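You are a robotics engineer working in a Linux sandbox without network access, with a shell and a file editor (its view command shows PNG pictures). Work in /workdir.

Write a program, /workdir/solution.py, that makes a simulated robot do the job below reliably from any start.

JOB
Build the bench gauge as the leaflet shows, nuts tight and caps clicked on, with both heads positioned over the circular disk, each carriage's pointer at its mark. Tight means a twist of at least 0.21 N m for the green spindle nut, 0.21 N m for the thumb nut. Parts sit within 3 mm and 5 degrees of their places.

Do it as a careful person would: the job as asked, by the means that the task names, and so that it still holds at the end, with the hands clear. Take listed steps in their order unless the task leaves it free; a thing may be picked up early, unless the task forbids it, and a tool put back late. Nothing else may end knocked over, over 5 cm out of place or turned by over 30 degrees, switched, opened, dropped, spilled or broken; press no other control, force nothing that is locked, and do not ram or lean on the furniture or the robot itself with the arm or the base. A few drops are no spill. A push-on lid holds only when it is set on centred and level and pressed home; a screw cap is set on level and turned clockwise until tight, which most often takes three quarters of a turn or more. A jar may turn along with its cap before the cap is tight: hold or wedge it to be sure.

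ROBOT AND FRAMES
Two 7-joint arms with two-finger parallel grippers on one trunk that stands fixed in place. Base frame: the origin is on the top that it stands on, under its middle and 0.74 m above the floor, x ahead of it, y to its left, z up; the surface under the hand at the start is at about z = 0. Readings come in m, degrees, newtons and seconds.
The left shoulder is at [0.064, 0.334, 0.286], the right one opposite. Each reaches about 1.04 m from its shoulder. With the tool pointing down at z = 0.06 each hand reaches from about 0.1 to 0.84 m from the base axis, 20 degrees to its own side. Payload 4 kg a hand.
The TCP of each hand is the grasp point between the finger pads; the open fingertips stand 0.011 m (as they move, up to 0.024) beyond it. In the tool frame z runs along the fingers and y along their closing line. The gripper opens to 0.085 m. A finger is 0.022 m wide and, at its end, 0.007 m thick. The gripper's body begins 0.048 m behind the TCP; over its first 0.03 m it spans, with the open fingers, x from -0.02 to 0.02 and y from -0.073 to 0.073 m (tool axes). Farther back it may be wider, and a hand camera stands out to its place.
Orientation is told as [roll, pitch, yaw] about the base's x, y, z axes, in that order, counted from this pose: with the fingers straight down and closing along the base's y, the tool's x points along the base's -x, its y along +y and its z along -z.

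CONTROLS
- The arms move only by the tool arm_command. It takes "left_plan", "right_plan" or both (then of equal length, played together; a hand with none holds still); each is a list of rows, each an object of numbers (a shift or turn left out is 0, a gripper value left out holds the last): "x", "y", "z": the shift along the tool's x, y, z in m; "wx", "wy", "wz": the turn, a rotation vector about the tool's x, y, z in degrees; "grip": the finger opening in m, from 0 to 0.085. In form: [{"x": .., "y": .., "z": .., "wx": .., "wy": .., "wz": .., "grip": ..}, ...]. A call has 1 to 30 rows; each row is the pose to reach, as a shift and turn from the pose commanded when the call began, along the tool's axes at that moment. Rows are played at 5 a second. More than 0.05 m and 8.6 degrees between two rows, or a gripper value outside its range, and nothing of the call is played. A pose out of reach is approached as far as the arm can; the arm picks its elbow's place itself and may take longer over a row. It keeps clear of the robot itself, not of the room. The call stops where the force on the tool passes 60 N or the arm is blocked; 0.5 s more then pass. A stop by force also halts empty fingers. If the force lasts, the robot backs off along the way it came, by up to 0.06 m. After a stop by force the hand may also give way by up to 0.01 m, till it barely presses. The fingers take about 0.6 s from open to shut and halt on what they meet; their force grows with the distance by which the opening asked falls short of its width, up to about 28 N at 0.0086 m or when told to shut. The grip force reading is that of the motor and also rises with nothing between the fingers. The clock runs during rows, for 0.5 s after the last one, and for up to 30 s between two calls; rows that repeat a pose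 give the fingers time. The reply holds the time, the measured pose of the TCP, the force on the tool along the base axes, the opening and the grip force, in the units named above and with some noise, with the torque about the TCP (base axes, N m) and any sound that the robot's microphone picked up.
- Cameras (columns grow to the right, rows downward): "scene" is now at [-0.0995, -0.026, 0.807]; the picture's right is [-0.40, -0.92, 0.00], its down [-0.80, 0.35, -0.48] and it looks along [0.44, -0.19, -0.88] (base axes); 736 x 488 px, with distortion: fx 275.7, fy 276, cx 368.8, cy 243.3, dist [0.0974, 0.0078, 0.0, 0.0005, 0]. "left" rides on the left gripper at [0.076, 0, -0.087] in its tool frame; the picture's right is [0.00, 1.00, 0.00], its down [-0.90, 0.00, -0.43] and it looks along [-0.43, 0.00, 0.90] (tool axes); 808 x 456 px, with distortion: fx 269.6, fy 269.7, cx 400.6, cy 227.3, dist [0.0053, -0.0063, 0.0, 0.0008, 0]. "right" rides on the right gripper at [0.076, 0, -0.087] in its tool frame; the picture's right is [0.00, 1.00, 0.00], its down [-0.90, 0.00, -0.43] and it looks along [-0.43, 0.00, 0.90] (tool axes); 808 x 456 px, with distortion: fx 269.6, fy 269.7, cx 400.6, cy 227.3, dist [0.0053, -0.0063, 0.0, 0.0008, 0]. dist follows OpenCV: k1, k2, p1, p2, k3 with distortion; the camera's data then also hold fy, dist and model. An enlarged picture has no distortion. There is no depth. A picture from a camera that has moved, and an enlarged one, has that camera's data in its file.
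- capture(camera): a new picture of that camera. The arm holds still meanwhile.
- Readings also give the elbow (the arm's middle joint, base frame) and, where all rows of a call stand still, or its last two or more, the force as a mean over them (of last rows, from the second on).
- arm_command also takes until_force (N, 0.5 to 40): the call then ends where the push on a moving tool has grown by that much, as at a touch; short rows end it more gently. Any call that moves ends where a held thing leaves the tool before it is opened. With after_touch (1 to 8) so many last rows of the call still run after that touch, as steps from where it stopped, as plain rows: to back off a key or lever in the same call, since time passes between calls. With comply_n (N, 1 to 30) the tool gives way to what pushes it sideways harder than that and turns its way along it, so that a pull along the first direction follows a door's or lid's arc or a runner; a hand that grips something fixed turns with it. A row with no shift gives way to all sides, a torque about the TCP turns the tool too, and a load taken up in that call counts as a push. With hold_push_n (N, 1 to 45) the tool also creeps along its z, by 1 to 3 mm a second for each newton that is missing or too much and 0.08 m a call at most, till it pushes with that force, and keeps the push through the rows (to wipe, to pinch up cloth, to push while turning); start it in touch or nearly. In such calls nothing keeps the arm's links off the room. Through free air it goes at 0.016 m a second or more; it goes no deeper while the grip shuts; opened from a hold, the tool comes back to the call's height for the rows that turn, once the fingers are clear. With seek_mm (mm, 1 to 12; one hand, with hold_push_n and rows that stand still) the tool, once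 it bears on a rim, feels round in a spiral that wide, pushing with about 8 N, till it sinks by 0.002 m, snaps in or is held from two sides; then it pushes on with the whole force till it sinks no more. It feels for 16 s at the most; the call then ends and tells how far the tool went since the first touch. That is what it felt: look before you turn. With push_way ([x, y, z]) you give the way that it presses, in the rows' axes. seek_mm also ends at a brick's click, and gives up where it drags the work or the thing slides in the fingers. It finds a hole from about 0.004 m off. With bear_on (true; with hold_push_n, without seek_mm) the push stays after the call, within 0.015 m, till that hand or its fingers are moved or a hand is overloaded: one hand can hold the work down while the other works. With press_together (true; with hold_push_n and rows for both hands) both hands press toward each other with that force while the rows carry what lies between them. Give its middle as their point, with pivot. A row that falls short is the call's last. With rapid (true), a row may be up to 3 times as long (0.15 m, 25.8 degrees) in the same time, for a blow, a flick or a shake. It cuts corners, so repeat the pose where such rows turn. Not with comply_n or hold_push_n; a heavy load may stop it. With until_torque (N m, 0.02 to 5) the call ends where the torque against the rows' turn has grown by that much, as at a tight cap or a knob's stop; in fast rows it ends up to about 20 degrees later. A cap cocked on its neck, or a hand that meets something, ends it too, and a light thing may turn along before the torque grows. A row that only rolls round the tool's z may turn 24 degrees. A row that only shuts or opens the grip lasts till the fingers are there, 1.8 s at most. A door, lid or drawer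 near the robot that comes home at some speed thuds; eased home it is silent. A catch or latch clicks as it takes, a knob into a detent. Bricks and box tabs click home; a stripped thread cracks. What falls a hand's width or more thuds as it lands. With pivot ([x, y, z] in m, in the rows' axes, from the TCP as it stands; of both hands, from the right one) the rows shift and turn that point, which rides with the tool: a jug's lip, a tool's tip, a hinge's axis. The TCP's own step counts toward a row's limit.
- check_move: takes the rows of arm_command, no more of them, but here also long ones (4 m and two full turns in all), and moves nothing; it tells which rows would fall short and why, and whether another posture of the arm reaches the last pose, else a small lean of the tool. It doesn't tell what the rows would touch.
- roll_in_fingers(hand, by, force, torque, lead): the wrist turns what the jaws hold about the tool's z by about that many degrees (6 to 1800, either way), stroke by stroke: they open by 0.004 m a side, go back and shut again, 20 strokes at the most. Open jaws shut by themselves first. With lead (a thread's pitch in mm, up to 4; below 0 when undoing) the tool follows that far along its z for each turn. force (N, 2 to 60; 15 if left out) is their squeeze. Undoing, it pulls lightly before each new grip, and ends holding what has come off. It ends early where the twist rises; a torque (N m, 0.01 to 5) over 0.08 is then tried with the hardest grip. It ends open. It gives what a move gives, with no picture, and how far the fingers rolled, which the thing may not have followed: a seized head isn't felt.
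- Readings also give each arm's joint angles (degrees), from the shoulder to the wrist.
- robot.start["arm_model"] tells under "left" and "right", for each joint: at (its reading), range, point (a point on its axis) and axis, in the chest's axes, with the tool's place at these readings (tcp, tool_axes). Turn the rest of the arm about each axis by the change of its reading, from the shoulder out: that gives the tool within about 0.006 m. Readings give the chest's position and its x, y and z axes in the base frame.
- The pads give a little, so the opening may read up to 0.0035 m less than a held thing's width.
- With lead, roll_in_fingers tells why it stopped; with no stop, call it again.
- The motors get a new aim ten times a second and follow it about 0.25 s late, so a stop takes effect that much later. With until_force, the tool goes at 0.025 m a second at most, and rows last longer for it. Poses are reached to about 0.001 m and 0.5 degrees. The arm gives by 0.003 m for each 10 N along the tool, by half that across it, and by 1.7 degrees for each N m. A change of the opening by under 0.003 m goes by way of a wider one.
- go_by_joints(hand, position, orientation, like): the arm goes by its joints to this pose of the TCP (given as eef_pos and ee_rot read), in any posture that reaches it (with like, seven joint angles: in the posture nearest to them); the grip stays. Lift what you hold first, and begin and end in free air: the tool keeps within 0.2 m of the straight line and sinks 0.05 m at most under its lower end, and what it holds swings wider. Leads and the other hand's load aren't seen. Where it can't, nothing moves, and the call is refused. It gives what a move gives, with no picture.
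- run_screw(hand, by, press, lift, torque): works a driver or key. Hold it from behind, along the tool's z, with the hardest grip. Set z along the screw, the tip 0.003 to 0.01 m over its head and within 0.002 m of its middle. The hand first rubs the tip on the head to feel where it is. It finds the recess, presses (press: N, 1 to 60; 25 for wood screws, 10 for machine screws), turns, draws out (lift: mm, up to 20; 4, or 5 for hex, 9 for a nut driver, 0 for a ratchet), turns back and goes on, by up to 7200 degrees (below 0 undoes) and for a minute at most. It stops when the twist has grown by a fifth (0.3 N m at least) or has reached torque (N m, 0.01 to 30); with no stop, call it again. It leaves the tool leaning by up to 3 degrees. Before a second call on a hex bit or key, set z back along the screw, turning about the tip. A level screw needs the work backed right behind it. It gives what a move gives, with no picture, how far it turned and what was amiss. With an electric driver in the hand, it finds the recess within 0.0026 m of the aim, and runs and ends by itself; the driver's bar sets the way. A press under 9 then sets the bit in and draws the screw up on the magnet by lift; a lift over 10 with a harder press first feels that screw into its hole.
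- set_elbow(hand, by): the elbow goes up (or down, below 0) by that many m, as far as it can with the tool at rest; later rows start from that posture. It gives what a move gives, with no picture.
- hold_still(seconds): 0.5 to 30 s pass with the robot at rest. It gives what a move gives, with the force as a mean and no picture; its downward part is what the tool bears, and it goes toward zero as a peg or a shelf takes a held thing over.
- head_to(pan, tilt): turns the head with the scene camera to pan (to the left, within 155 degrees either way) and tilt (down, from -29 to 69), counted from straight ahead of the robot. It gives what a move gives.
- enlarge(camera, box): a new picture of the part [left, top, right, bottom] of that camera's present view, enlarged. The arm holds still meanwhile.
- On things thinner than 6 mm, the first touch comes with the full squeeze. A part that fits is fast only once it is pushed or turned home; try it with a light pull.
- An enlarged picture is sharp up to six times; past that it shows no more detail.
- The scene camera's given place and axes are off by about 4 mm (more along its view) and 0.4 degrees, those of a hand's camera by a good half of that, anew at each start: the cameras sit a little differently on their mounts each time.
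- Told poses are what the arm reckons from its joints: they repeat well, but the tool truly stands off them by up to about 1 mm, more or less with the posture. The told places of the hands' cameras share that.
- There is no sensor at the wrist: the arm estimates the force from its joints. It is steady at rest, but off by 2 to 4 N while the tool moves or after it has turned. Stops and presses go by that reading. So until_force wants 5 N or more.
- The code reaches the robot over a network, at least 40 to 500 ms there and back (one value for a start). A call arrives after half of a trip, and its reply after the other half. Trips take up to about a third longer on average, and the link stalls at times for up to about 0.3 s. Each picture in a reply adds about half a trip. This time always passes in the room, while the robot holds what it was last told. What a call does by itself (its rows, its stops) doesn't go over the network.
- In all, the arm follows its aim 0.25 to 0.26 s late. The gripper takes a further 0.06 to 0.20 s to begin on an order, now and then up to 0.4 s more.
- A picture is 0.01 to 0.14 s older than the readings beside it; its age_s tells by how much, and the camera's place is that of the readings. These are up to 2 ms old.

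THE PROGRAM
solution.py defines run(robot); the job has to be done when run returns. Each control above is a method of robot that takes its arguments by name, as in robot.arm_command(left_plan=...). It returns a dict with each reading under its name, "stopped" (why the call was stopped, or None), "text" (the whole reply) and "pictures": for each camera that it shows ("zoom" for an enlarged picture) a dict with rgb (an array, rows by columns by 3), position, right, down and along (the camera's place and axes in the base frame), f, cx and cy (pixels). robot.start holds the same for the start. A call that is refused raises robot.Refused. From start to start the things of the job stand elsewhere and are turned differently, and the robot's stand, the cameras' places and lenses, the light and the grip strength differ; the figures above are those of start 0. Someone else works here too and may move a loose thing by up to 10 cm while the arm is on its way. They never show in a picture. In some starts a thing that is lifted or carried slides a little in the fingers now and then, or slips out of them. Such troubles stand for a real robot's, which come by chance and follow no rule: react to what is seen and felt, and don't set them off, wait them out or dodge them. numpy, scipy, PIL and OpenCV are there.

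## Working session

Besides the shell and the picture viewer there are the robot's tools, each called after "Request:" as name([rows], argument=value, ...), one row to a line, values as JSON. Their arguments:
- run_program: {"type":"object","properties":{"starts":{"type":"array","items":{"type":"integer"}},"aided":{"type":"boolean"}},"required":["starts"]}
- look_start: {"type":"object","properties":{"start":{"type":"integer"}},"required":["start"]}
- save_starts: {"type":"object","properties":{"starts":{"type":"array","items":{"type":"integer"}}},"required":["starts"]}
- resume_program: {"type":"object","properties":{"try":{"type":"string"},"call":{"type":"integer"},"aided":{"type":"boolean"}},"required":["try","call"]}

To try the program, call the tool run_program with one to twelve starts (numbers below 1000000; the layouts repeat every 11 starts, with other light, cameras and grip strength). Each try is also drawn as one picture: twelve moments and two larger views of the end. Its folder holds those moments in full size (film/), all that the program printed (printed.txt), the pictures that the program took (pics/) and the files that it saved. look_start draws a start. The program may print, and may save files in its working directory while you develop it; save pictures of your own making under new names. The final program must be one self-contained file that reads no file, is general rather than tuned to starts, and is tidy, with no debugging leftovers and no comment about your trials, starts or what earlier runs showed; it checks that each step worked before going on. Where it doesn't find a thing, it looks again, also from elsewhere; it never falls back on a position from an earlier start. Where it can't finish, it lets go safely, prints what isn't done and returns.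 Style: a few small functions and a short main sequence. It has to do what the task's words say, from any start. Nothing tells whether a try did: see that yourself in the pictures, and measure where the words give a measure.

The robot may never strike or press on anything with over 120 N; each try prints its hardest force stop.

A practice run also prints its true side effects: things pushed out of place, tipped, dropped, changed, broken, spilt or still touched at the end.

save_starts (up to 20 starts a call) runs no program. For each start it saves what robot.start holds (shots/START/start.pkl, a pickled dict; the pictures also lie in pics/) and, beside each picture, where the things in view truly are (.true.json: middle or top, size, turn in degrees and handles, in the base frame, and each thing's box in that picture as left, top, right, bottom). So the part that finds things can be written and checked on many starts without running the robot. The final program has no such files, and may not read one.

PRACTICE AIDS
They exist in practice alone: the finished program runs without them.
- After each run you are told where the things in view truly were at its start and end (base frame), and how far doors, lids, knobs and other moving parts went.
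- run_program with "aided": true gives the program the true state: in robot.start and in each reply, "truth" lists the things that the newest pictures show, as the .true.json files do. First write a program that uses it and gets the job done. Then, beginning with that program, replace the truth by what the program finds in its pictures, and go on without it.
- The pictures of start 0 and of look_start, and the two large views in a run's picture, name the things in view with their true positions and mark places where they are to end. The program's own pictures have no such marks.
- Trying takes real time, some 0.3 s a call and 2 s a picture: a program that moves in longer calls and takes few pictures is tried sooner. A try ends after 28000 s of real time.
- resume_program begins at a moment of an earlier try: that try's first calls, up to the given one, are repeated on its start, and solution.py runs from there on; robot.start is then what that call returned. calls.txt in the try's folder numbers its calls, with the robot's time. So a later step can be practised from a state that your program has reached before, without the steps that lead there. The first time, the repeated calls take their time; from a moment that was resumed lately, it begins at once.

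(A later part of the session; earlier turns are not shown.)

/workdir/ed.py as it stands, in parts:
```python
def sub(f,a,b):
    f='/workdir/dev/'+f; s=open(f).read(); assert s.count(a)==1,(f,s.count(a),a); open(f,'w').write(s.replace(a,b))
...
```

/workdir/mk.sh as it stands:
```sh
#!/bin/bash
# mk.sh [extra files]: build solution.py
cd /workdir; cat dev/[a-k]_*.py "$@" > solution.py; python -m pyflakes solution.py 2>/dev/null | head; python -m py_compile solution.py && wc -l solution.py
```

```bash
cd /workdir && cat dev/h_hand.py
```

```text
# ---------------------------------------------------------------- choosing a grasp

HOVER = 0.08                            # the hand looks at a thing from so far before it grips
LET_GO = 0.008                          # how much the fingers open to let go


@dataclass
class Site:
    """Where a thing belongs; entry is how far above that its foot clears what it goes onto."""
    pose: Pose
    entry: float = 0.0

    def holds(self, pose):
        """Whether a thing at that pose has gone on, if not all the way."""
        return apart(pose.at, self.pose.at) < 5 * MM and pose.tilt < 10 and abs(self.short(pose)) < self.entry - 1 * MM

    def short(self, pose):
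        return pose.at[2] - self.pose.at[2]


@dataclass
class Plan:
    arm: Arm
    start: Pose                         # the thing's pose, spun about its axis to suit the grasp
    grasp: Pose                         # the tool in the thing's frame
    opening: float
    skew: Pose                          # the fingers close from so far off that grasp, and bring the thing in line
    site: Site = None
    way: list = None                    # from high up to where the hand looks
    approach: list = None               # from there to the grip

    @property
    def grip(self):
        return self.start @ self.grasp @ self.skew


def alike(kind, pose):
    """The poses that make no difference to a thing."""
    if pose.lying:
        pose = Pose(pose.at, turn(UP, bearing(pose.axes[:, 2])) @ turn(Y, pose.tilt))
        return [pose, pose.spun(180)]
    return [pose.spun(spin) for spin in np.arange(0, 360, kind.period or 15)]


def skews(kind):
    """For tight corners: (offset, extra opening) to close on a low thing from one side, or tipped sideways."""
    pad = (tip_reach(kind.width) - 7 * MM) * UP
    angle = min(np.degrees(np.arcsin((kind.height - 6 * MM) / (kind.width + 12 * MM))), 20)
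    return [skew for side in (-1, 1) for skew in ((Pose(side * 0.016 * Y), 0.032),
                                                  (Pose(pad, turn(X, side * angle)) @ Pose(-pad), 0))]


def grasp_of(thing, yaw, lean, tips, spot, skew):
    """The tool's pose in a thing's frame, with the lower corner of the pads on it but clear of its support."""
    kind, axes = thing.kind, tool(yaw, lean)
    point = vec(spot, 0, (tips + 7) * MM)
    pad = vec(-8 * MM * np.sin(np.radians(lean)), 0, tip_reach(kind.width) - 7 * MM)
    grasp = Pose(point - axes @ pad, axes)
    corners = np.array(list(product((-0.011, 0.011), np.array([-1, 1]) * (kind.width / 2 + 0.011), [tip_reach(kind.width)])))
    start = min(alike(kind, thing.pose), key=lambda pose: (pose @ grasp).axes[2, 2])
    lacking = thing.lowest + 2 * MM - (start @ grasp @ skew).of(corners)[:, 2].min()
    return grasp + max(lacking, 0) * start.axes[2]


def ease(arm, pose, opening, room):
    """A cost for a pose of the hand, by posture and by how crowded it is there; None if it cannot be taken."""
    if pose.axes[2, 2] > -0.5 or not STRETCH[0] < arm.chain.stretch(pose) < STRETCH[1]:
        return None
    left = gaps(pose, opening, room)
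    angles = arm.chain.posture(pose) if left.min() >= 0 else None
    if angles is None:
        return None
    return strain(arm, pose, angles) + 0.03 * abs(angles[6]) + 1.5 * np.exp(-left / (4 * MM)).sum()


def best_few(options):
    return sorted((option for option in options if option[0] is not None), key=lambda option: option[0])[:4]


def plans(cell, thing, sites, straight=False):
    """Ways to take a thing to one of the sites, those with the least lean first."""
    kind, room, emptied = thing.kind, cell.room(), cell.room([thing])
    yaws = {0: (0,), 120: range(0, 120, 15), 360: (0, 180)}[kind.period]
    plain = [(Pose(np.zeros(3)), 0)]
    skewed = skews(kind) if kind.height < 0.025 and thing.pose.tilt < 30 else []
    rounds = [(0, plain), (15, plain), (30, plain), (0, skewed), (15, skewed), (45, plain), (30, skewed), (55, plain),
              (45, skewed), (75, plain), (90, plain), (110, plain), (135, plain)]
    for size, offsets in rounds[:1] if straight else rounds:
        options = []
        for arm, lean, yaw, tips, spot, (skew, extra) in product(cell.arms.values(), {size, -size}, yaws, kind.tips,
                                                                 kind.spots, offsets):
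            grasp = grasp_of(thing, yaw, lean, tips, spot, skew)
            ways = (Plan(arm, pose, grasp, kind.width + spare + extra, skew)
                    for pose, spare in product(alike(kind, thing.pose), (0.014, 0.007)))
            picks = best_few((ease(arm, plan.grip, plan.opening, room), plan) for plan in ways if plan.opening <= OPEN)
            places = picks and best_few((ease(arm, pose @ grasp, kind.width + LET_GO, emptied), Site(pose, site.entry))
                                        for site in sites for pose in alike(kind, site.pose))
            habit = 6 * kind.tips.index(tips) + 6 * kind.spots.index(spot) + 4 * arm.parked
            options += [(habit + cost + 8 * (plan.opening - extra < kind.width + 0.01), plan, places)
                        for cost, plan in picks if places]
        given = []
        for _, plan, places in sorted(options, key=lambda option: option[0] + option[2][0][0])[:16]:
            novel = all(plan.arm is not other.arm or length(swing_between(plan.grip.axes, other.grip.axes)) > 25 for other in given)
            if novel and len(given) < 3 and lead_in(plan, kind, room):
                plan.site = next((site for _, site in places if can_deliver(plan, site, kind, emptied)), None)
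                if plan.site:
                    given.append(plan)
                    yield plan


def above(site, grasp):
    return site.pose @ grasp + (site.entry + 0.01) * UP


def lead_in(plan, kind, room):
    """Find the way down to a grip, with a place on it from which the camera sees the thing."""
    arm, grip, top = plan.arm, plan.grip, plan.start.of(kind.paint[:, :3] * 0.9) + 0.004 * UP
    others = Room([solid for solid in room.solids if length(solid.pose.at - plan.start.of(kind.middle)) > kind.radius])
    rising = ascent(arm, grip.backed(HOVER), plan.opening, room) if passable(arm, [grip, grip.backed(HOVER)], plan.opening, room) else None
    rising = [grip, *rising] if rising else ascent(arm, grip, plan.opening, room)
    dense = [grip, *between(rising, 0.01, 10)] if rising else []
    for k, pose in enumerate(dense):
        if (HOVER - 0.005 < length(pose.at - grip.at) < 0.2
                and (others + placed(PALM, pose)).hides(top, pose.of(CAMERA.at)).mean() < 0.15):
            passed = [p for p in rising if any(length(p.at - q.at) < 1e-6 for q in dense[:k])]
            plan.way, plan.approach = rising[len(passed):][::-1] + [pose], passed[::-1]
            return True
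    return False


def can_deliver(plan, site, kind, room):
    """Whether there is a way from a grip to a site, with room there for the hand to let go and leave."""
    arm, end = plan.arm, site.pose @ plan.grasp
    if site.holds(plan.start):
        return length(swing_between(plan.start.axes, site.pose.axes)) < 10
    return (passable(arm, [above(site, plan.grasp), end, end.backed(HOVER)], kind.width + LET_GO, room)
            and carry_way(arm, plan.grip, above(site, plan.grasp), kind, plan.grasp, room))


def checked_way(arm, lead, site, kind, grasp, room):
    """A way from the end of some poses to a site that the robot agrees to, if need be wider round its shoulders."""
    for radius, skip in ((64, 0), (80, 0), (64, 2), (100, 0), (80, 2), (64, 3)):
        way = carry_way(arm, lead[-1], above(site, grasp), kind, grasp, room + shoulders(radius, 285 - radius), skip)
        if way and arm.reaches(lead + way):
            return way
        if lead[-1] is not arm.aim and not arm.reaches(lead):
            break
    return None


def free_sites(cell, thing, near, tilt=0, drop=0.0):
    """Clear places on the bench where a thing can be put down and gripped from straight above."""
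    kind, room, right = thing.kind, cell.room([thing]), cell.arms["right"]
    points = [vec(x, y, 0) for x in np.arange(0.22, 0.485 - kind.radius, 0.02) for y in np.arange(-0.74, 0.3, 0.02)]
    points = [p for p in points if 0.29 < right.chain.stretch(Pose(p + 0.03 * UP, DOWN)) < 0.66
              and Room(room.solids[1:]).distance(p + np.outer((0.005, 0.08, 0.15), UP)).min() > kind.radius + 0.045]
    points = sorted(points, key=lambda p: apart(p, near))
    points = points[:8:7] + [min(points, key=lambda p: apart(p, side)) for side in ((0.33, 0.12), (0.33, -0.58)) if points]
    foot = dict(kind.rests_on).get(tilt, 0) + drop
    return [Site(Pose(p + foot * UP, turn(UP, yaw) @ turn(Y, tilt)), 0.002) for p in points
            for yaw in (range(0, 360, 45) if tilt or kind.period == 360 else (0,))]


# ---------------------------------------------------------------- taking and placing

class Load:
    """A thing in the fingers."""

    def __init__(self, cell, arm, thing, grasp):
        self.cell, self.arm, self.thing, self.kind, self.grasp = cell, arm, thing, thing.kind, grasp
        self.fast = False                   # whether it may have caught on its stud or pin
        self.known = True                   # whether the last look showed how it sits in the fingers

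    @property
    def pose(self):
        return self.arm.pose @ self.grasp.inverse()

    @property
    def held(self):
        return abs(self.arm.width - self.kind.width + 1.5 * MM) < 4 * MM

    def check(self):
        """Look whether the thing has slid in the fingers, unless something hides it, and reckon with where it is now."""
        arm, kind, expected = self.arm, self.kind, self.pose
        pivot = arm.pose.of(vec(0, 0, tip_reach(kind.width) - 7 * MM))
        view = arm.look(expected.of(kind.height / 2 * UP), 0.035 + max(kind.height, 2 * kind.radius))
        room, (x, y, z) = self.cell.room([self.thing]), arm.pose.axes.T
        outline = outline_in(view, kind, expected, room)[0]
        if len(outline) < 0.5 * len(outline_in(view, kind, expected, Room(SURROUNDINGS))[0]):
            return
        guesses = [Pose(pivot + (dx * x + dz * z) * MM, turn(y, pitch)) @ (expected + -pivot)
                   for dx, dz, pitch in product(range(-9, 10, 2), range(-5, 12, 2), range(-20, 21, 4))]
        guesses.sort(key=lambda pose: -agreement(view, moved(outline, pose), 6.0))
        moves = np.array([[*x * MM, 0, 0, 0], [*z * MM, 0, 0, 0], [0, 0, 0, *y * 0.08 / max(kind.height, 2 * kind.radius)]])
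        stayed = fit(kind, expected, [view], room, moves[:1])
        slid = best(fit(kind, pose, [view], room, moves) for pose in [expected, *guesses[:4]])
        log('inhand', kind.name, [(round(t.score, 2), np.round((t.pose.at - expected.at) @ arm.pose.axes / MM, 1), round(float(swing_between(expected.axes, t.pose.axes) @ (y @ expected.axes)), 1)) for t in (stayed, slid)])
        found = slid if slid.score > stayed.score + 0.12 else stayed
        if found.score > SURE and (found is slid or length(found.pose.at - expected.at) > 0.7 * MM):
            self.grasp = found.pose.inverse() @ arm.pose
        self.known = slid.score > 0.16

    def fits(self, site):
        """Whether the hand has room to set the thing on a site as it holds it now, and to leave."""
        end = site.pose @ self.grasp
        return self.known and passable(self.arm, [above(site, self.grasp), end, end.backed(HOVER)], self.kind.width + LET_GO,
                                       self.cell.room([self.thing]), -3 * MM)

    def carry(self, site):
        """Bring the thing above a site, with a look at it before a long way down and after; True if it can go on."""
        arm = self.arm
        way = checked_way(arm, [arm.aim], site, self.kind, self.grasp, self.cell.room([self.thing]))
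        if way is None:
            raise Mishap(f"there is no way to carry the {self.kind.name}")
        if way[-2].at[2] - way[-1].at[2] > 0.03:
            arm.go(way[:-1], step=0.035)
            self.check()
            if not self.fits(site):
                return False
            way = [above(site, self.grasp)]
        arm.go(way, step=0.035)
        self.check()
        return self.fits(site)

    def lower(self, site, force=7):
        """Line the thing up over a site and lower it till it bears."""
        arm, end = self.arm, site.pose @ self.grasp
        if not site.holds(self.pose):
            arm.go([end + (site.entry + 3 * MM) * UP], step=0.01, swing=4.0)
            arm.settle(end + (site.entry + 3 * MM) * UP)
        arm.follow([end + -2 * MM * UP], step=0.005, until_force=force)
        if not self.held:
            raise Mishap(f"the {self.kind.name} left the fingers")

    def feel(self, force=12):
        """Feel for the way in where the thing bears on a rim, and push it on."""
        self.arm.play([{}] * 3, hold_push_n=force, seek_mm=4, push_way=(-self.arm.pose.axes[2]).tolist())
        self.arm.reaim()

    def release(self):
        """Let go and draw back to where the camera sees the thing."""
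        arm, self.thing.pose = self.arm, self.pose
        arm.grip(self.kind.width + LET_GO)
        arm.reaim()
        if not arm.follow([arm.aim.backed(0.025)], step=0.013):
            arm.follow([arm.aim.backed(HOVER - 0.025)] * 2)

    def abandon(self):
        """Lower the thing on what lies under it and let go; it has to be found anew."""
        place = self.pose.at
        if self.held:
            self.arm.follow([self.arm.aim + -self.arm.aim.at[2] * UP], step=0.005, until_force=6)
            self.release()
        else:
            self.arm.grip(self.kind.width + LET_GO)
        self.cell.lose(self.thing, place)


def close_look(cell, arm, thing):
    """A thing found anew near where it is thought to be, from where the hand is."""
    kind = thing.kind
    view = arm.look(thing.pose.of(kind.height / 2 * UP), 0.04 + max(kind.height, 2 * kind.radius))
    return match(kind, [thing.pose], view, cell.room([thing]), 0.008), view


def fresh_first(options, grips):
    """The plans in their order, but last those whose grip has been tried twice already."""
    stale = []
    for plan in options:
        if sum(length(plan.grip.at - grip.at) < 0.012 and length(swing_between(plan.grip.axes, grip.axes)) < 12 for grip in grips) < 2:
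            yield plan
        else:
            stale.append(plan)
            if len(stale) > 3:
                break
    yield from stale


def last_look(cell, arm, thing):
    """A thing as the hand finds it before it grips: still there, and not tipped over unnoticed."""
    kind, room = thing.kind, cell.room([thing])
    found, view = close_look(cell, arm, thing)
    if kind.rests_on and not thing.measured:
        other = match_at(kind, tipped(kind), view.pixel(thing.middle), 0, view, room)
        other = right_way_up(best([found, other]), [view], room)
        if other.score > SURE and other.pose.tilt > 30:
            thing.pose = other.pose
            raise Mishap(f"the {kind.name} lies tipped over")
    if found.score < SURE:
        cell.lose(thing, thing.pose.at)
        raise Mishap(f"the {kind.name} is not where it was")
    return found


def take(cell, thing, options):
    """Grip a thing by the first plan that the arm can follow; returns the load and its site, or None."""
    kind = thing.kind
    for plan in islice(fresh_first(options, cell.grips), 9):
        try:
            cell.travel(plan.arm, plan.way, plan.opening)
            if plan.site.holds(plan.start) or checked_way(plan.arm, plan.approach, plan.site, kind, plan.grasp, cell.room([thing])):
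                break
        except Mishap as mishap:
            print(mishap)
    else:
        return None
    arm, thing.pose = plan.arm, plan.start
    cell.grips.append(plan.grip)
    found = last_look(cell, arm, thing)
    log('take', show(found), 'was', show(thing), arm.side, 'lean', round(180 - plan.grasp.tilt), plan.opening)
    change, thing.pose = found.pose @ plan.start.inverse(), found.pose
    *approach, grip = [change @ pose for pose in plan.approach]
    if apart(grip.at, plan.grip.at) > 1.5 * MM and not passable(arm, [arm.aim, *approach, grip], plan.opening, cell.room(), -1 * MM):
        raise Mishap(f"the {kind.name} needs another grasp")
    approach = approach if approach and length(approach[-1].at - grip.at) < 0.025 else approach + [grip.backed(0.022)]
    arm.go(approach, step=0.02)
    blocked = arm.follow([grip], step=0.006, until_force=10)
    if not blocked:
        arm.settle(grip)
        arm.grip(0)
    grasp = thing.pose.inverse() @ arm.pose @ plan.skew.inverse()
    load = Load(cell, arm, thing, grasp + (grasp.axes[:, 1] @ (plan.grasp.at - grasp.at)) * grasp.axes[:, 1])
    if blocked or not load.held:
        arm.grip(plan.opening)
        arm.follow([*approach[::-1], plan.way[-1]], step=0.02)
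        cell.lose(thing, thing.pose.at)
        raise Mishap(f"the fingers did not get the {kind.name}")
    return load, plan.site


def put_down(load, site):
    """Set a thing down on the bench; True if it is known to lie at the site."""
    if not load.carry(site):
        load.abandon()
        return False
    load.lower(site, force=6)
    load.release()
    foot = dict(load.kind.rests_on[:1]).get(round(site.pose.tilt, 1), 0)
    load.thing.pose = Pose(at_height(load.thing.pose.at, foot), site.pose.axes)
    return True


def get_rid_of(load):
    """After a mishap: put a thing that is still held down on the bench, or else on what lies under it."""
    cell, arm, thing, kind = load.cell, load.arm, load.thing, load.kind
    for site in free_sites(cell, thing, arm.pose.at) if load.held else ():
        options = [(ease(arm, pose @ load.grasp, kind.width + LET_GO, cell.room([thing])), pose) for pose in alike(kind, site.pose)]
        options = [(cost + 0.1 * length(swing_between(load.pose.axes, pose.axes)), pose) for cost, pose in options if cost is not None]
        for _, pose in best_few(options)[:3:2]:
            try:
                if load.held:
                    return put_down(load, Site(pose, site.entry))
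            except Mishap as mishap:
                print(mishap)
    load.abandon()


def loose(cell, kind):
    """A thing of a kind that is not fitted yet, with its pose known well enough to plan a grasp."""
    if cell.missing([kind]):
        hunt(cell, kind)
    thing = max((thing for thing in cell.all(kind) if not thing.fitted), key=lambda thing: thing.pose.at[0])
    thing.measured = kind.height > 0.05 or thing.pose.tilt > 30 or thing.pose.at[2] > 5 * MM
    if thing.measured:
        found = measure(cell, thing)
        log('measured', show(found), 'was', show(thing))
        if found.score < SURE:
            cell.lose(thing, thing.pose.at)
            raise Mishap(f"the {kind.name} is not where it was")
        thing.pose = found.pose
    return thing


def fetch(cell, thing, site):
    """Take a thing in a grasp that suits the site, after putting it elsewhere if no grasp does."""
    kind = thing.kind
    for _ in range(4):
        taken = take(cell, thing, plans(cell, thing, [site], kind.straight))
        if taken:
            return taken
        for tilt, drop in [(0, 0), *product(dict(kind.rests_on[:1]), (0.001, 0.005, 0.011))]:
            taken = taken or take(cell, thing, plans(cell, thing, free_sites(cell, thing, thing.pose.at, tilt, drop)))
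        if not taken:
            break
        try:
            put_down(*taken)
        except Mishap:
            get_rid_of(taken[0])
            raise
        thing = loose(cell, kind)
    raise Mishap(f"no grasp was found for the {kind.name}")
```

```bash
cd /workdir && cat dev/i_job.py
```

```text
# ---------------------------------------------------------------- the steps of the leaflet

PITCH = 1.25                            # of the studs' thread, in mm
TIGHT = 0.21                            # N m
STROKE = 72                             # the wrist rolls so far to either side of its middle


def slide_on(load, site):
    """Lower a thing till it is home, feeling for the way in where it stops short."""
    load.lower(site)
    for _ in range(2):
        if site.short(load.pose) > 1.5 * MM:
            load.feel()
    log('short', load.kind.name, (load.pose.at - site.pose.at) / MM)
    if site.short(load.pose) > max(site.entry - 4 * MM, 1.5 * MM):
        load.arm.go([above(site, load.grasp)], step=0.01)
        raise Mishap(f"the {load.kind.name} did not go on")


def rolls(begin, end):
    return [{"wz": float(angle)} for angle in np.linspace(begin, end, int(abs(end - begin) / 23) + 2)[1:]]


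def spin_down(load, site, depth):
    """Run a nut down its stud by light strokes of the wrist, each about the stud's own axis."""
    arm, width = load.arm, load.kind.width
    centre = Pose(at_height(site.pose.at, arm.aim.at[2]), tool(bearing(-arm.aim.axes[:, 0])))
    back = arm.reading("joint angles")[6] - STROKE
    begin, end, sunk = 0.0, max(back + 2 * STROKE, 48.0), 0.0
    arm.go([arm.aim + -1 * MM * UP])
    while sunk < depth:
        rows = [*rolls(0, end - begin), {"wz": float(end - begin), "grip": width + LET_GO}, *rolls(end - begin, back - begin)]
        if arm.play(rows)["stopped"]:
            return arm.reaim()
        sunk += (end - begin) / 360 * PITCH * MM
        arm.reaim(arm.aim.spun(back - begin))
        arm.go([centre.spun(back) + -sunk * UP])
        arm.grip(width - 4.5 * MM)
        begin, end = back, back + 2 * STROKE


def screw_on(load, site):
    """Set a nut on its stud and turn it till it is tight."""
    arm, name = load.arm, load.kind.name
    if not site.holds(load.pose) and (np.hypot(*load.grasp.inverse().at[:2]) > 1.2 * MM or load.grasp.tilt < 177):
        raise Mishap(f"the {name} sits askew in the fingers")
    load.lower(site, force=6)
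    log('short', name, site.short(load.pose) / MM)
    if not site.holds(load.pose):
        load.feel(8)
    if not site.holds(load.pose):
        raise Mishap(f"the {name} did not go on")
    load.fast = True
    spin_down(load, site, site.short(load.pose) - 1.2 * MM)
    for torque in (*[TIGHT + 0.07] * 3, *[TIGHT + 0.02] * 3):
        reply = arm.call("roll_in_fingers", hand=arm.side, by=400, force=15, torque=torque, lead=PITCH)
        arm.reaim()
        arm.go([Pose(at_height(site.pose.at, (site.pose @ load.grasp).at[2]), tool(bearing(-arm.aim.axes[:, 0])))])
        if "rose to the torque" in reply["text"]:
            log('short', name, site.short(load.pose) / MM)
            return nip_up(arm)
    raise Mishap(f"the {name} did not come tight")


def nip_up(arm):
    """A last slow stroke with the hardest grip, till the fingers slip on the nut."""
    if arm.reading("joint angles")[6] < -100:
        arm.go([arm.aim.spun(-60)])
    arm.grip(0)
    arm.follow([arm.aim.spun(24)], swing=3.0)


def click_on(load, site):
    """Set a cap on its pin and press it till it clicks."""
    arm = load.arm
    arm.heard.clear()
    load.lower(site, force=6)
    log('short', load.kind.name, site.short(load.pose) / MM)
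    if site.short(load.pose) > 5 * MM:
        load.feel(8)
    if site.short(load.pose) > 5 * MM:
        arm.go([above(site, load.grasp)], step=0.01)
        raise Mishap(f"the {load.kind.name} did not go on")
    load.fast, touch = True, arm.aim
    for depth, force in ((0.009, 28), (0.013, 34), (0.016, 40)):
        arm.follow([touch + -depth * UP], step=0.002, until_force=force)
        arm.go([Pose(at_height(touch.at, arm.pose.at[2] - 1 * MM), touch.axes)], step=0.004)
        log('short', load.kind.name, site.short(load.pose) / MM, arm.heard)
        if last_noise(arm) == "snap":
            return
    if site.short(load.pose) > 1.5 * MM:
        raise Mishap(f"the {load.kind.name} did not click on")


def last_noise(arm):
    """The last that was heard of a cap's catch: "snap" as it takes, "pop" as it comes off."""
    return ([None] + [word for noise in arm.heard for word in re.findall("snap|pop", noise)])[-1]


def seated(thing, site):
    turned = thing.kind.period and wrap(bearing(thing.pose.axes[:, 0]) - bearing(site.pose.axes[:, 0]), thing.kind.period)
    return site.holds(thing.pose) and abs(site.short(thing.pose)) < 2.2 * MM and max(thing.pose.tilt, abs(turned)) < 4.5


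def confirm(cell, arm, thing, site):
    """Look whether a thing that was let go of sits in its place; a second view settles any doubt."""
    if thing.kind in CAPS and last_noise(arm) == "pop":
        raise Mishap(f"the {thing.kind.name} came loose again")
    thing.pose = site.pose
    found, view = close_look(cell, arm, thing)
    log('confirm', show(found), (found.pose.at - site.pose.at) / MM)
    if found.score < SURE or apart(found.pose.at, site.pose.at) > 1.2 * MM:
        found = measure(cell, thing, [view])
        log('confirm2', show(found), (found.pose.at - site.pose.at) / MM)
    if found.score < SURE:
        cell.lose(thing, site.pose.at)
        raise Mishap(f"the {thing.kind.name} did not stay in its place")
    thing.pose = found.pose
    if not seated(thing, site):
        raise Mishap(f"the {thing.kind.name} does not sit right")


def site_on(cell, base, place, entry):
    """A level site at a place, given in mm, on a thing; one that can shift is looked at anew."""
    kind = base.kind
    view = kind is not FLANGE and cell.view(base.middle, 0.13, 0.04 + 2 * kind.radius)
    found = view and match(kind, [base.pose], view, cell.room([base]), 0.008)
    if found: log('base', show(found), (found.pose.at - base.pose.at) / MM)
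    if found and found.score > SURE:
        base.pose = found.pose
    return Site(Pose(base.pose.of(vec(*place) * MM)).spun(bearing(base.pose.axes[:, 0])), entry * MM)


def fit_part(cell, kind, base, place, entry, fasten=slide_on):
    """Fetch a part, fit it on another and check it; tries again after a mishap."""
    cell.grips.clear()
    for attempt in range(12):
        load = None
        try:
            if attempt == 7:
                look_again(cell)
            site, thing = site_on(cell, base, place, entry), loose(cell, kind)
            if fasten is not slide_on or not seated(thing, site):
                load, site = fetch(cell, thing, site)
                if not site.holds(load.pose) and not load.carry(site):
                    raise Mishap(f"the {kind.name} sits askew in the fingers")
                fasten(load, site)
                load.release()
                arm, thing, load = load.arm, load.thing, None
                confirm(cell, arm, thing, site)
            thing.fitted = True
            thing.pose = Pose(at_height(thing.pose.at, site.pose.at[2])).spun(bearing(thing.pose.axes[:, 0]))
            return thing
        except Mishap as mishap:
            print(mishap)
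            if load and load.fast:
                load.release()
            elif load:
                get_rid_of(load)
    raise Failed(f"the {kind.name} could not be fitted")


def pointer_error(cell, colour):
    """How far a carriage has to go along the rail to its mark; notes where the carriage is."""
    carriage, = cell.all(CARRIAGES[colour])
    rail = Pose(cell.gauge.of(vec(RAIL, 0.04 * SIDES[colour], 0)), cell.gauge.axes)
    eyes = []
    for _ in range(3):
        point = (rail.of(vec(-0.05, 0, 0.15)) + carriage.pose.of(vec(0, 0, 0.15))) / 2
        view = cell.view(point + 0.03 * UP, 0.09, 0.12 + apart(rail.at, carriage.pose.at), unlike=eyes)
        if view is None:
            break
        eyes.append(view.origin)
        room = cell.room([carriage])
        mark = match(MARKS[colour], [rail], view, room, 0.03)
        found = match(carriage.kind, [Pose(carriage.pose.at, rail.axes)], view, room, 0.01)
        found = fit(carriage.kind, Pose(found.pose.at, rail.axes), [view], room, SLIDES)
        log('pointer', show(mark), show(found))
        if min(mark.score, found.score) > SURE:
            carriage.pose = found.pose
            return (mark.pose.at - found.pose.at) @ rail.axes[:, 1]
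    raise Failed(f"the {colour} carriage and its mark were not seen")


def push_carriage(cell, carriage, distance):
    """Grip a carriage by its sides and slide it along the rail."""
    kind, room, shift = carriage.kind, cell.room([carriage]), distance * cell.gauge.axes[:, 1]
    opening = kind.width + 0.012
    for arm, yaw in product(cell.arms.values(), (180, 0)):
        grip = carriage.pose @ Pose(vec(0.022, 0, kind.tips[0] * MM + tip_reach(kind.width)), tool(yaw))
        way = ascent(arm, grip.backed(0.05), opening, room)
        if way and passable(arm, [grip.backed(0.05), grip, grip + shift, (grip + shift).backed(0.05)], opening, room):
            break
    else:
        raise Failed(f"the {kind.name} is out of reach")
    cell.travel(arm, way[::-1], opening)
    arm.go([grip], step=0.008, until_force=10)
    arm.settle(grip)
    arm.grip(0)
    arm.follow([grip + shift], step=0.008, until_force=25)
    lag = ((grip + shift).at - arm.pose.at) @ unit(shift)
    if 0.3 * MM < lag < 4 * MM:
        arm.play([arm.row(arm.aim + lag * unit(shift))])
    carriage.pose = carriage.pose + (arm.pose.at - grip.at) @ unit(shift) * unit(shift)
    arm.grip(opening)
    arm.reaim()
    arm.go([arm.aim.backed(0.06)], step=0.03)


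def set_carriage(cell, colour, tolerance=0.9 * MM):
    carriage, = cell.all(CARRIAGES[colour])
    for _ in range(5):
        error = pointer_error(cell, colour)
        if abs(error) < tolerance:
            return carriage
        try:
            push_carriage(cell, carriage, error)
        except Mishap as mishap:
            print(mishap)
        tolerance += 0.2 * MM
    raise Failed(f"the {colour} carriage's pointer is not at its mark")


def build(cell):
    """The leaflet's steps in their order; yields the name of each before it is done."""
    take_stock(cell)
    spindle = Thing(FLANGE, cell.gauge.spun(180))
    yield "spacer ring"
    fit_part(cell, RING, spindle, (0, 0, 40), 78)
    yield "turntable"
    turntable = fit_part(cell, TURNTABLE, spindle, (0, 0, 50), 68)
    yield "disk rests"
    for pin in PINS:
        fit_part(cell, REST, turntable, (*pin, 10), 9)
    yield "disk"
    fit_part(cell, DISK, spindle, (0, 0, 78), 40)
    yield "clamp collar"
    fit_part(cell, COLLAR, spindle, (0, 0, 98), 20)
    yield "spindle nut"
    fit_part(cell, GREEN_NUT, spindle, (0, 0, 108), 11, screw_on)
    yield "carriages"
    carriages = [set_carriage(cell, colour) for colour in SIDES]
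    yield "brackets"
    brackets = [fit_part(cell, BRACKET, carriage, (34.7, 0, 154), 21) for carriage in carriages]
    yield "thumb nuts"
    for colour, bracket in zip(SIDES, brackets):
        fit_part(cell, THUMB_NUT, bracket, (-34.7, 0, 12), 11, screw_on)
        set_carriage(cell, colour, 1.2 * MM)
    yield "heads"
    heads = [fit_part(cell, kind, bracket, (40.8, 0, -50), 62) for kind, bracket in zip(HEADS, brackets)]
    yield "caps"
    for kind, head in zip(CAPS, heads):
        fit_part(cell, kind, head, (0, 0, head.kind.height / MM - PEG), PEG + 1, click_on)
    yield "last check of the pointers"
    for colour in SIDES:
        set_carriage(cell, colour, 1.5 * MM)


def run(robot):
    cell, step = Cell(robot), "finding the parts"
    try:
        for step in build(cell):
            log('=====', step, cell.arms['right'].reply['t'], round(time.time() - T0))
            if step == 'spacer ring': [log(show(t)) for t in cell.things]
        print("The gauge is built.")
    except (Failed, Mishap) as trouble:
        print(f"Not done: {step} and all that follows, because {trouble}.")
    except Exception: traceback.print_exc(file=LOG); print('EXC')
    for arm in cell.arms.values():
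        try:
            cell.park(arm)
        except Mishap as mishap:
            print(mishap)
```

```bash
cd /workdir && cat ed.py && python - <<'E'
exec(open('ed.py').read())
sub('dev/h_hand.py',"""              (45, skewed), (75, plain),""","""              (45, skewed), (55, skewed), (75, plain),""")
E
./mk.sh dev/dbg.py; mkdir -p old/dev_027 && cp dev/*.py old/dev_027/
```

```text
def sub(f,a,b):
    f='/workdir/dev/'+f; s=open(f).read(); assert s.count(a)==1,(f,s.count(a),a); open(f,'w').write(s.replace(a,b))
def swap(f,start,end,new):
    f='/workdir/dev/'+f; s=open(f).read(); assert s.count(start)==1,(f,s.count(start),start); i=s.index(start); j=s.index(end,i+1) if end else len(s); open(f,'w').write(s[:i]+new+s[j:])
1951 solution.py
Traceback (most recent call last):
  File "<stdin>", line 2, in <module>
  File "<string>", line 2, in sub
FileNotFoundError: [Errno 2] No such file or directory: '/workdir/dev/dev/h_hand.py'
```

```bash
cd /workdir && python - <<'E'
exec(open('ed.py').read())
sub('h_hand.py',"""              (45, skewed), (75, plain),""","""              (45, skewed), (55, skewed), (75, plain),""")
E
./mk.sh dev/dbg.py; cp dev/*.py old/dev_027/
```

```text
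1951 solution.py
```

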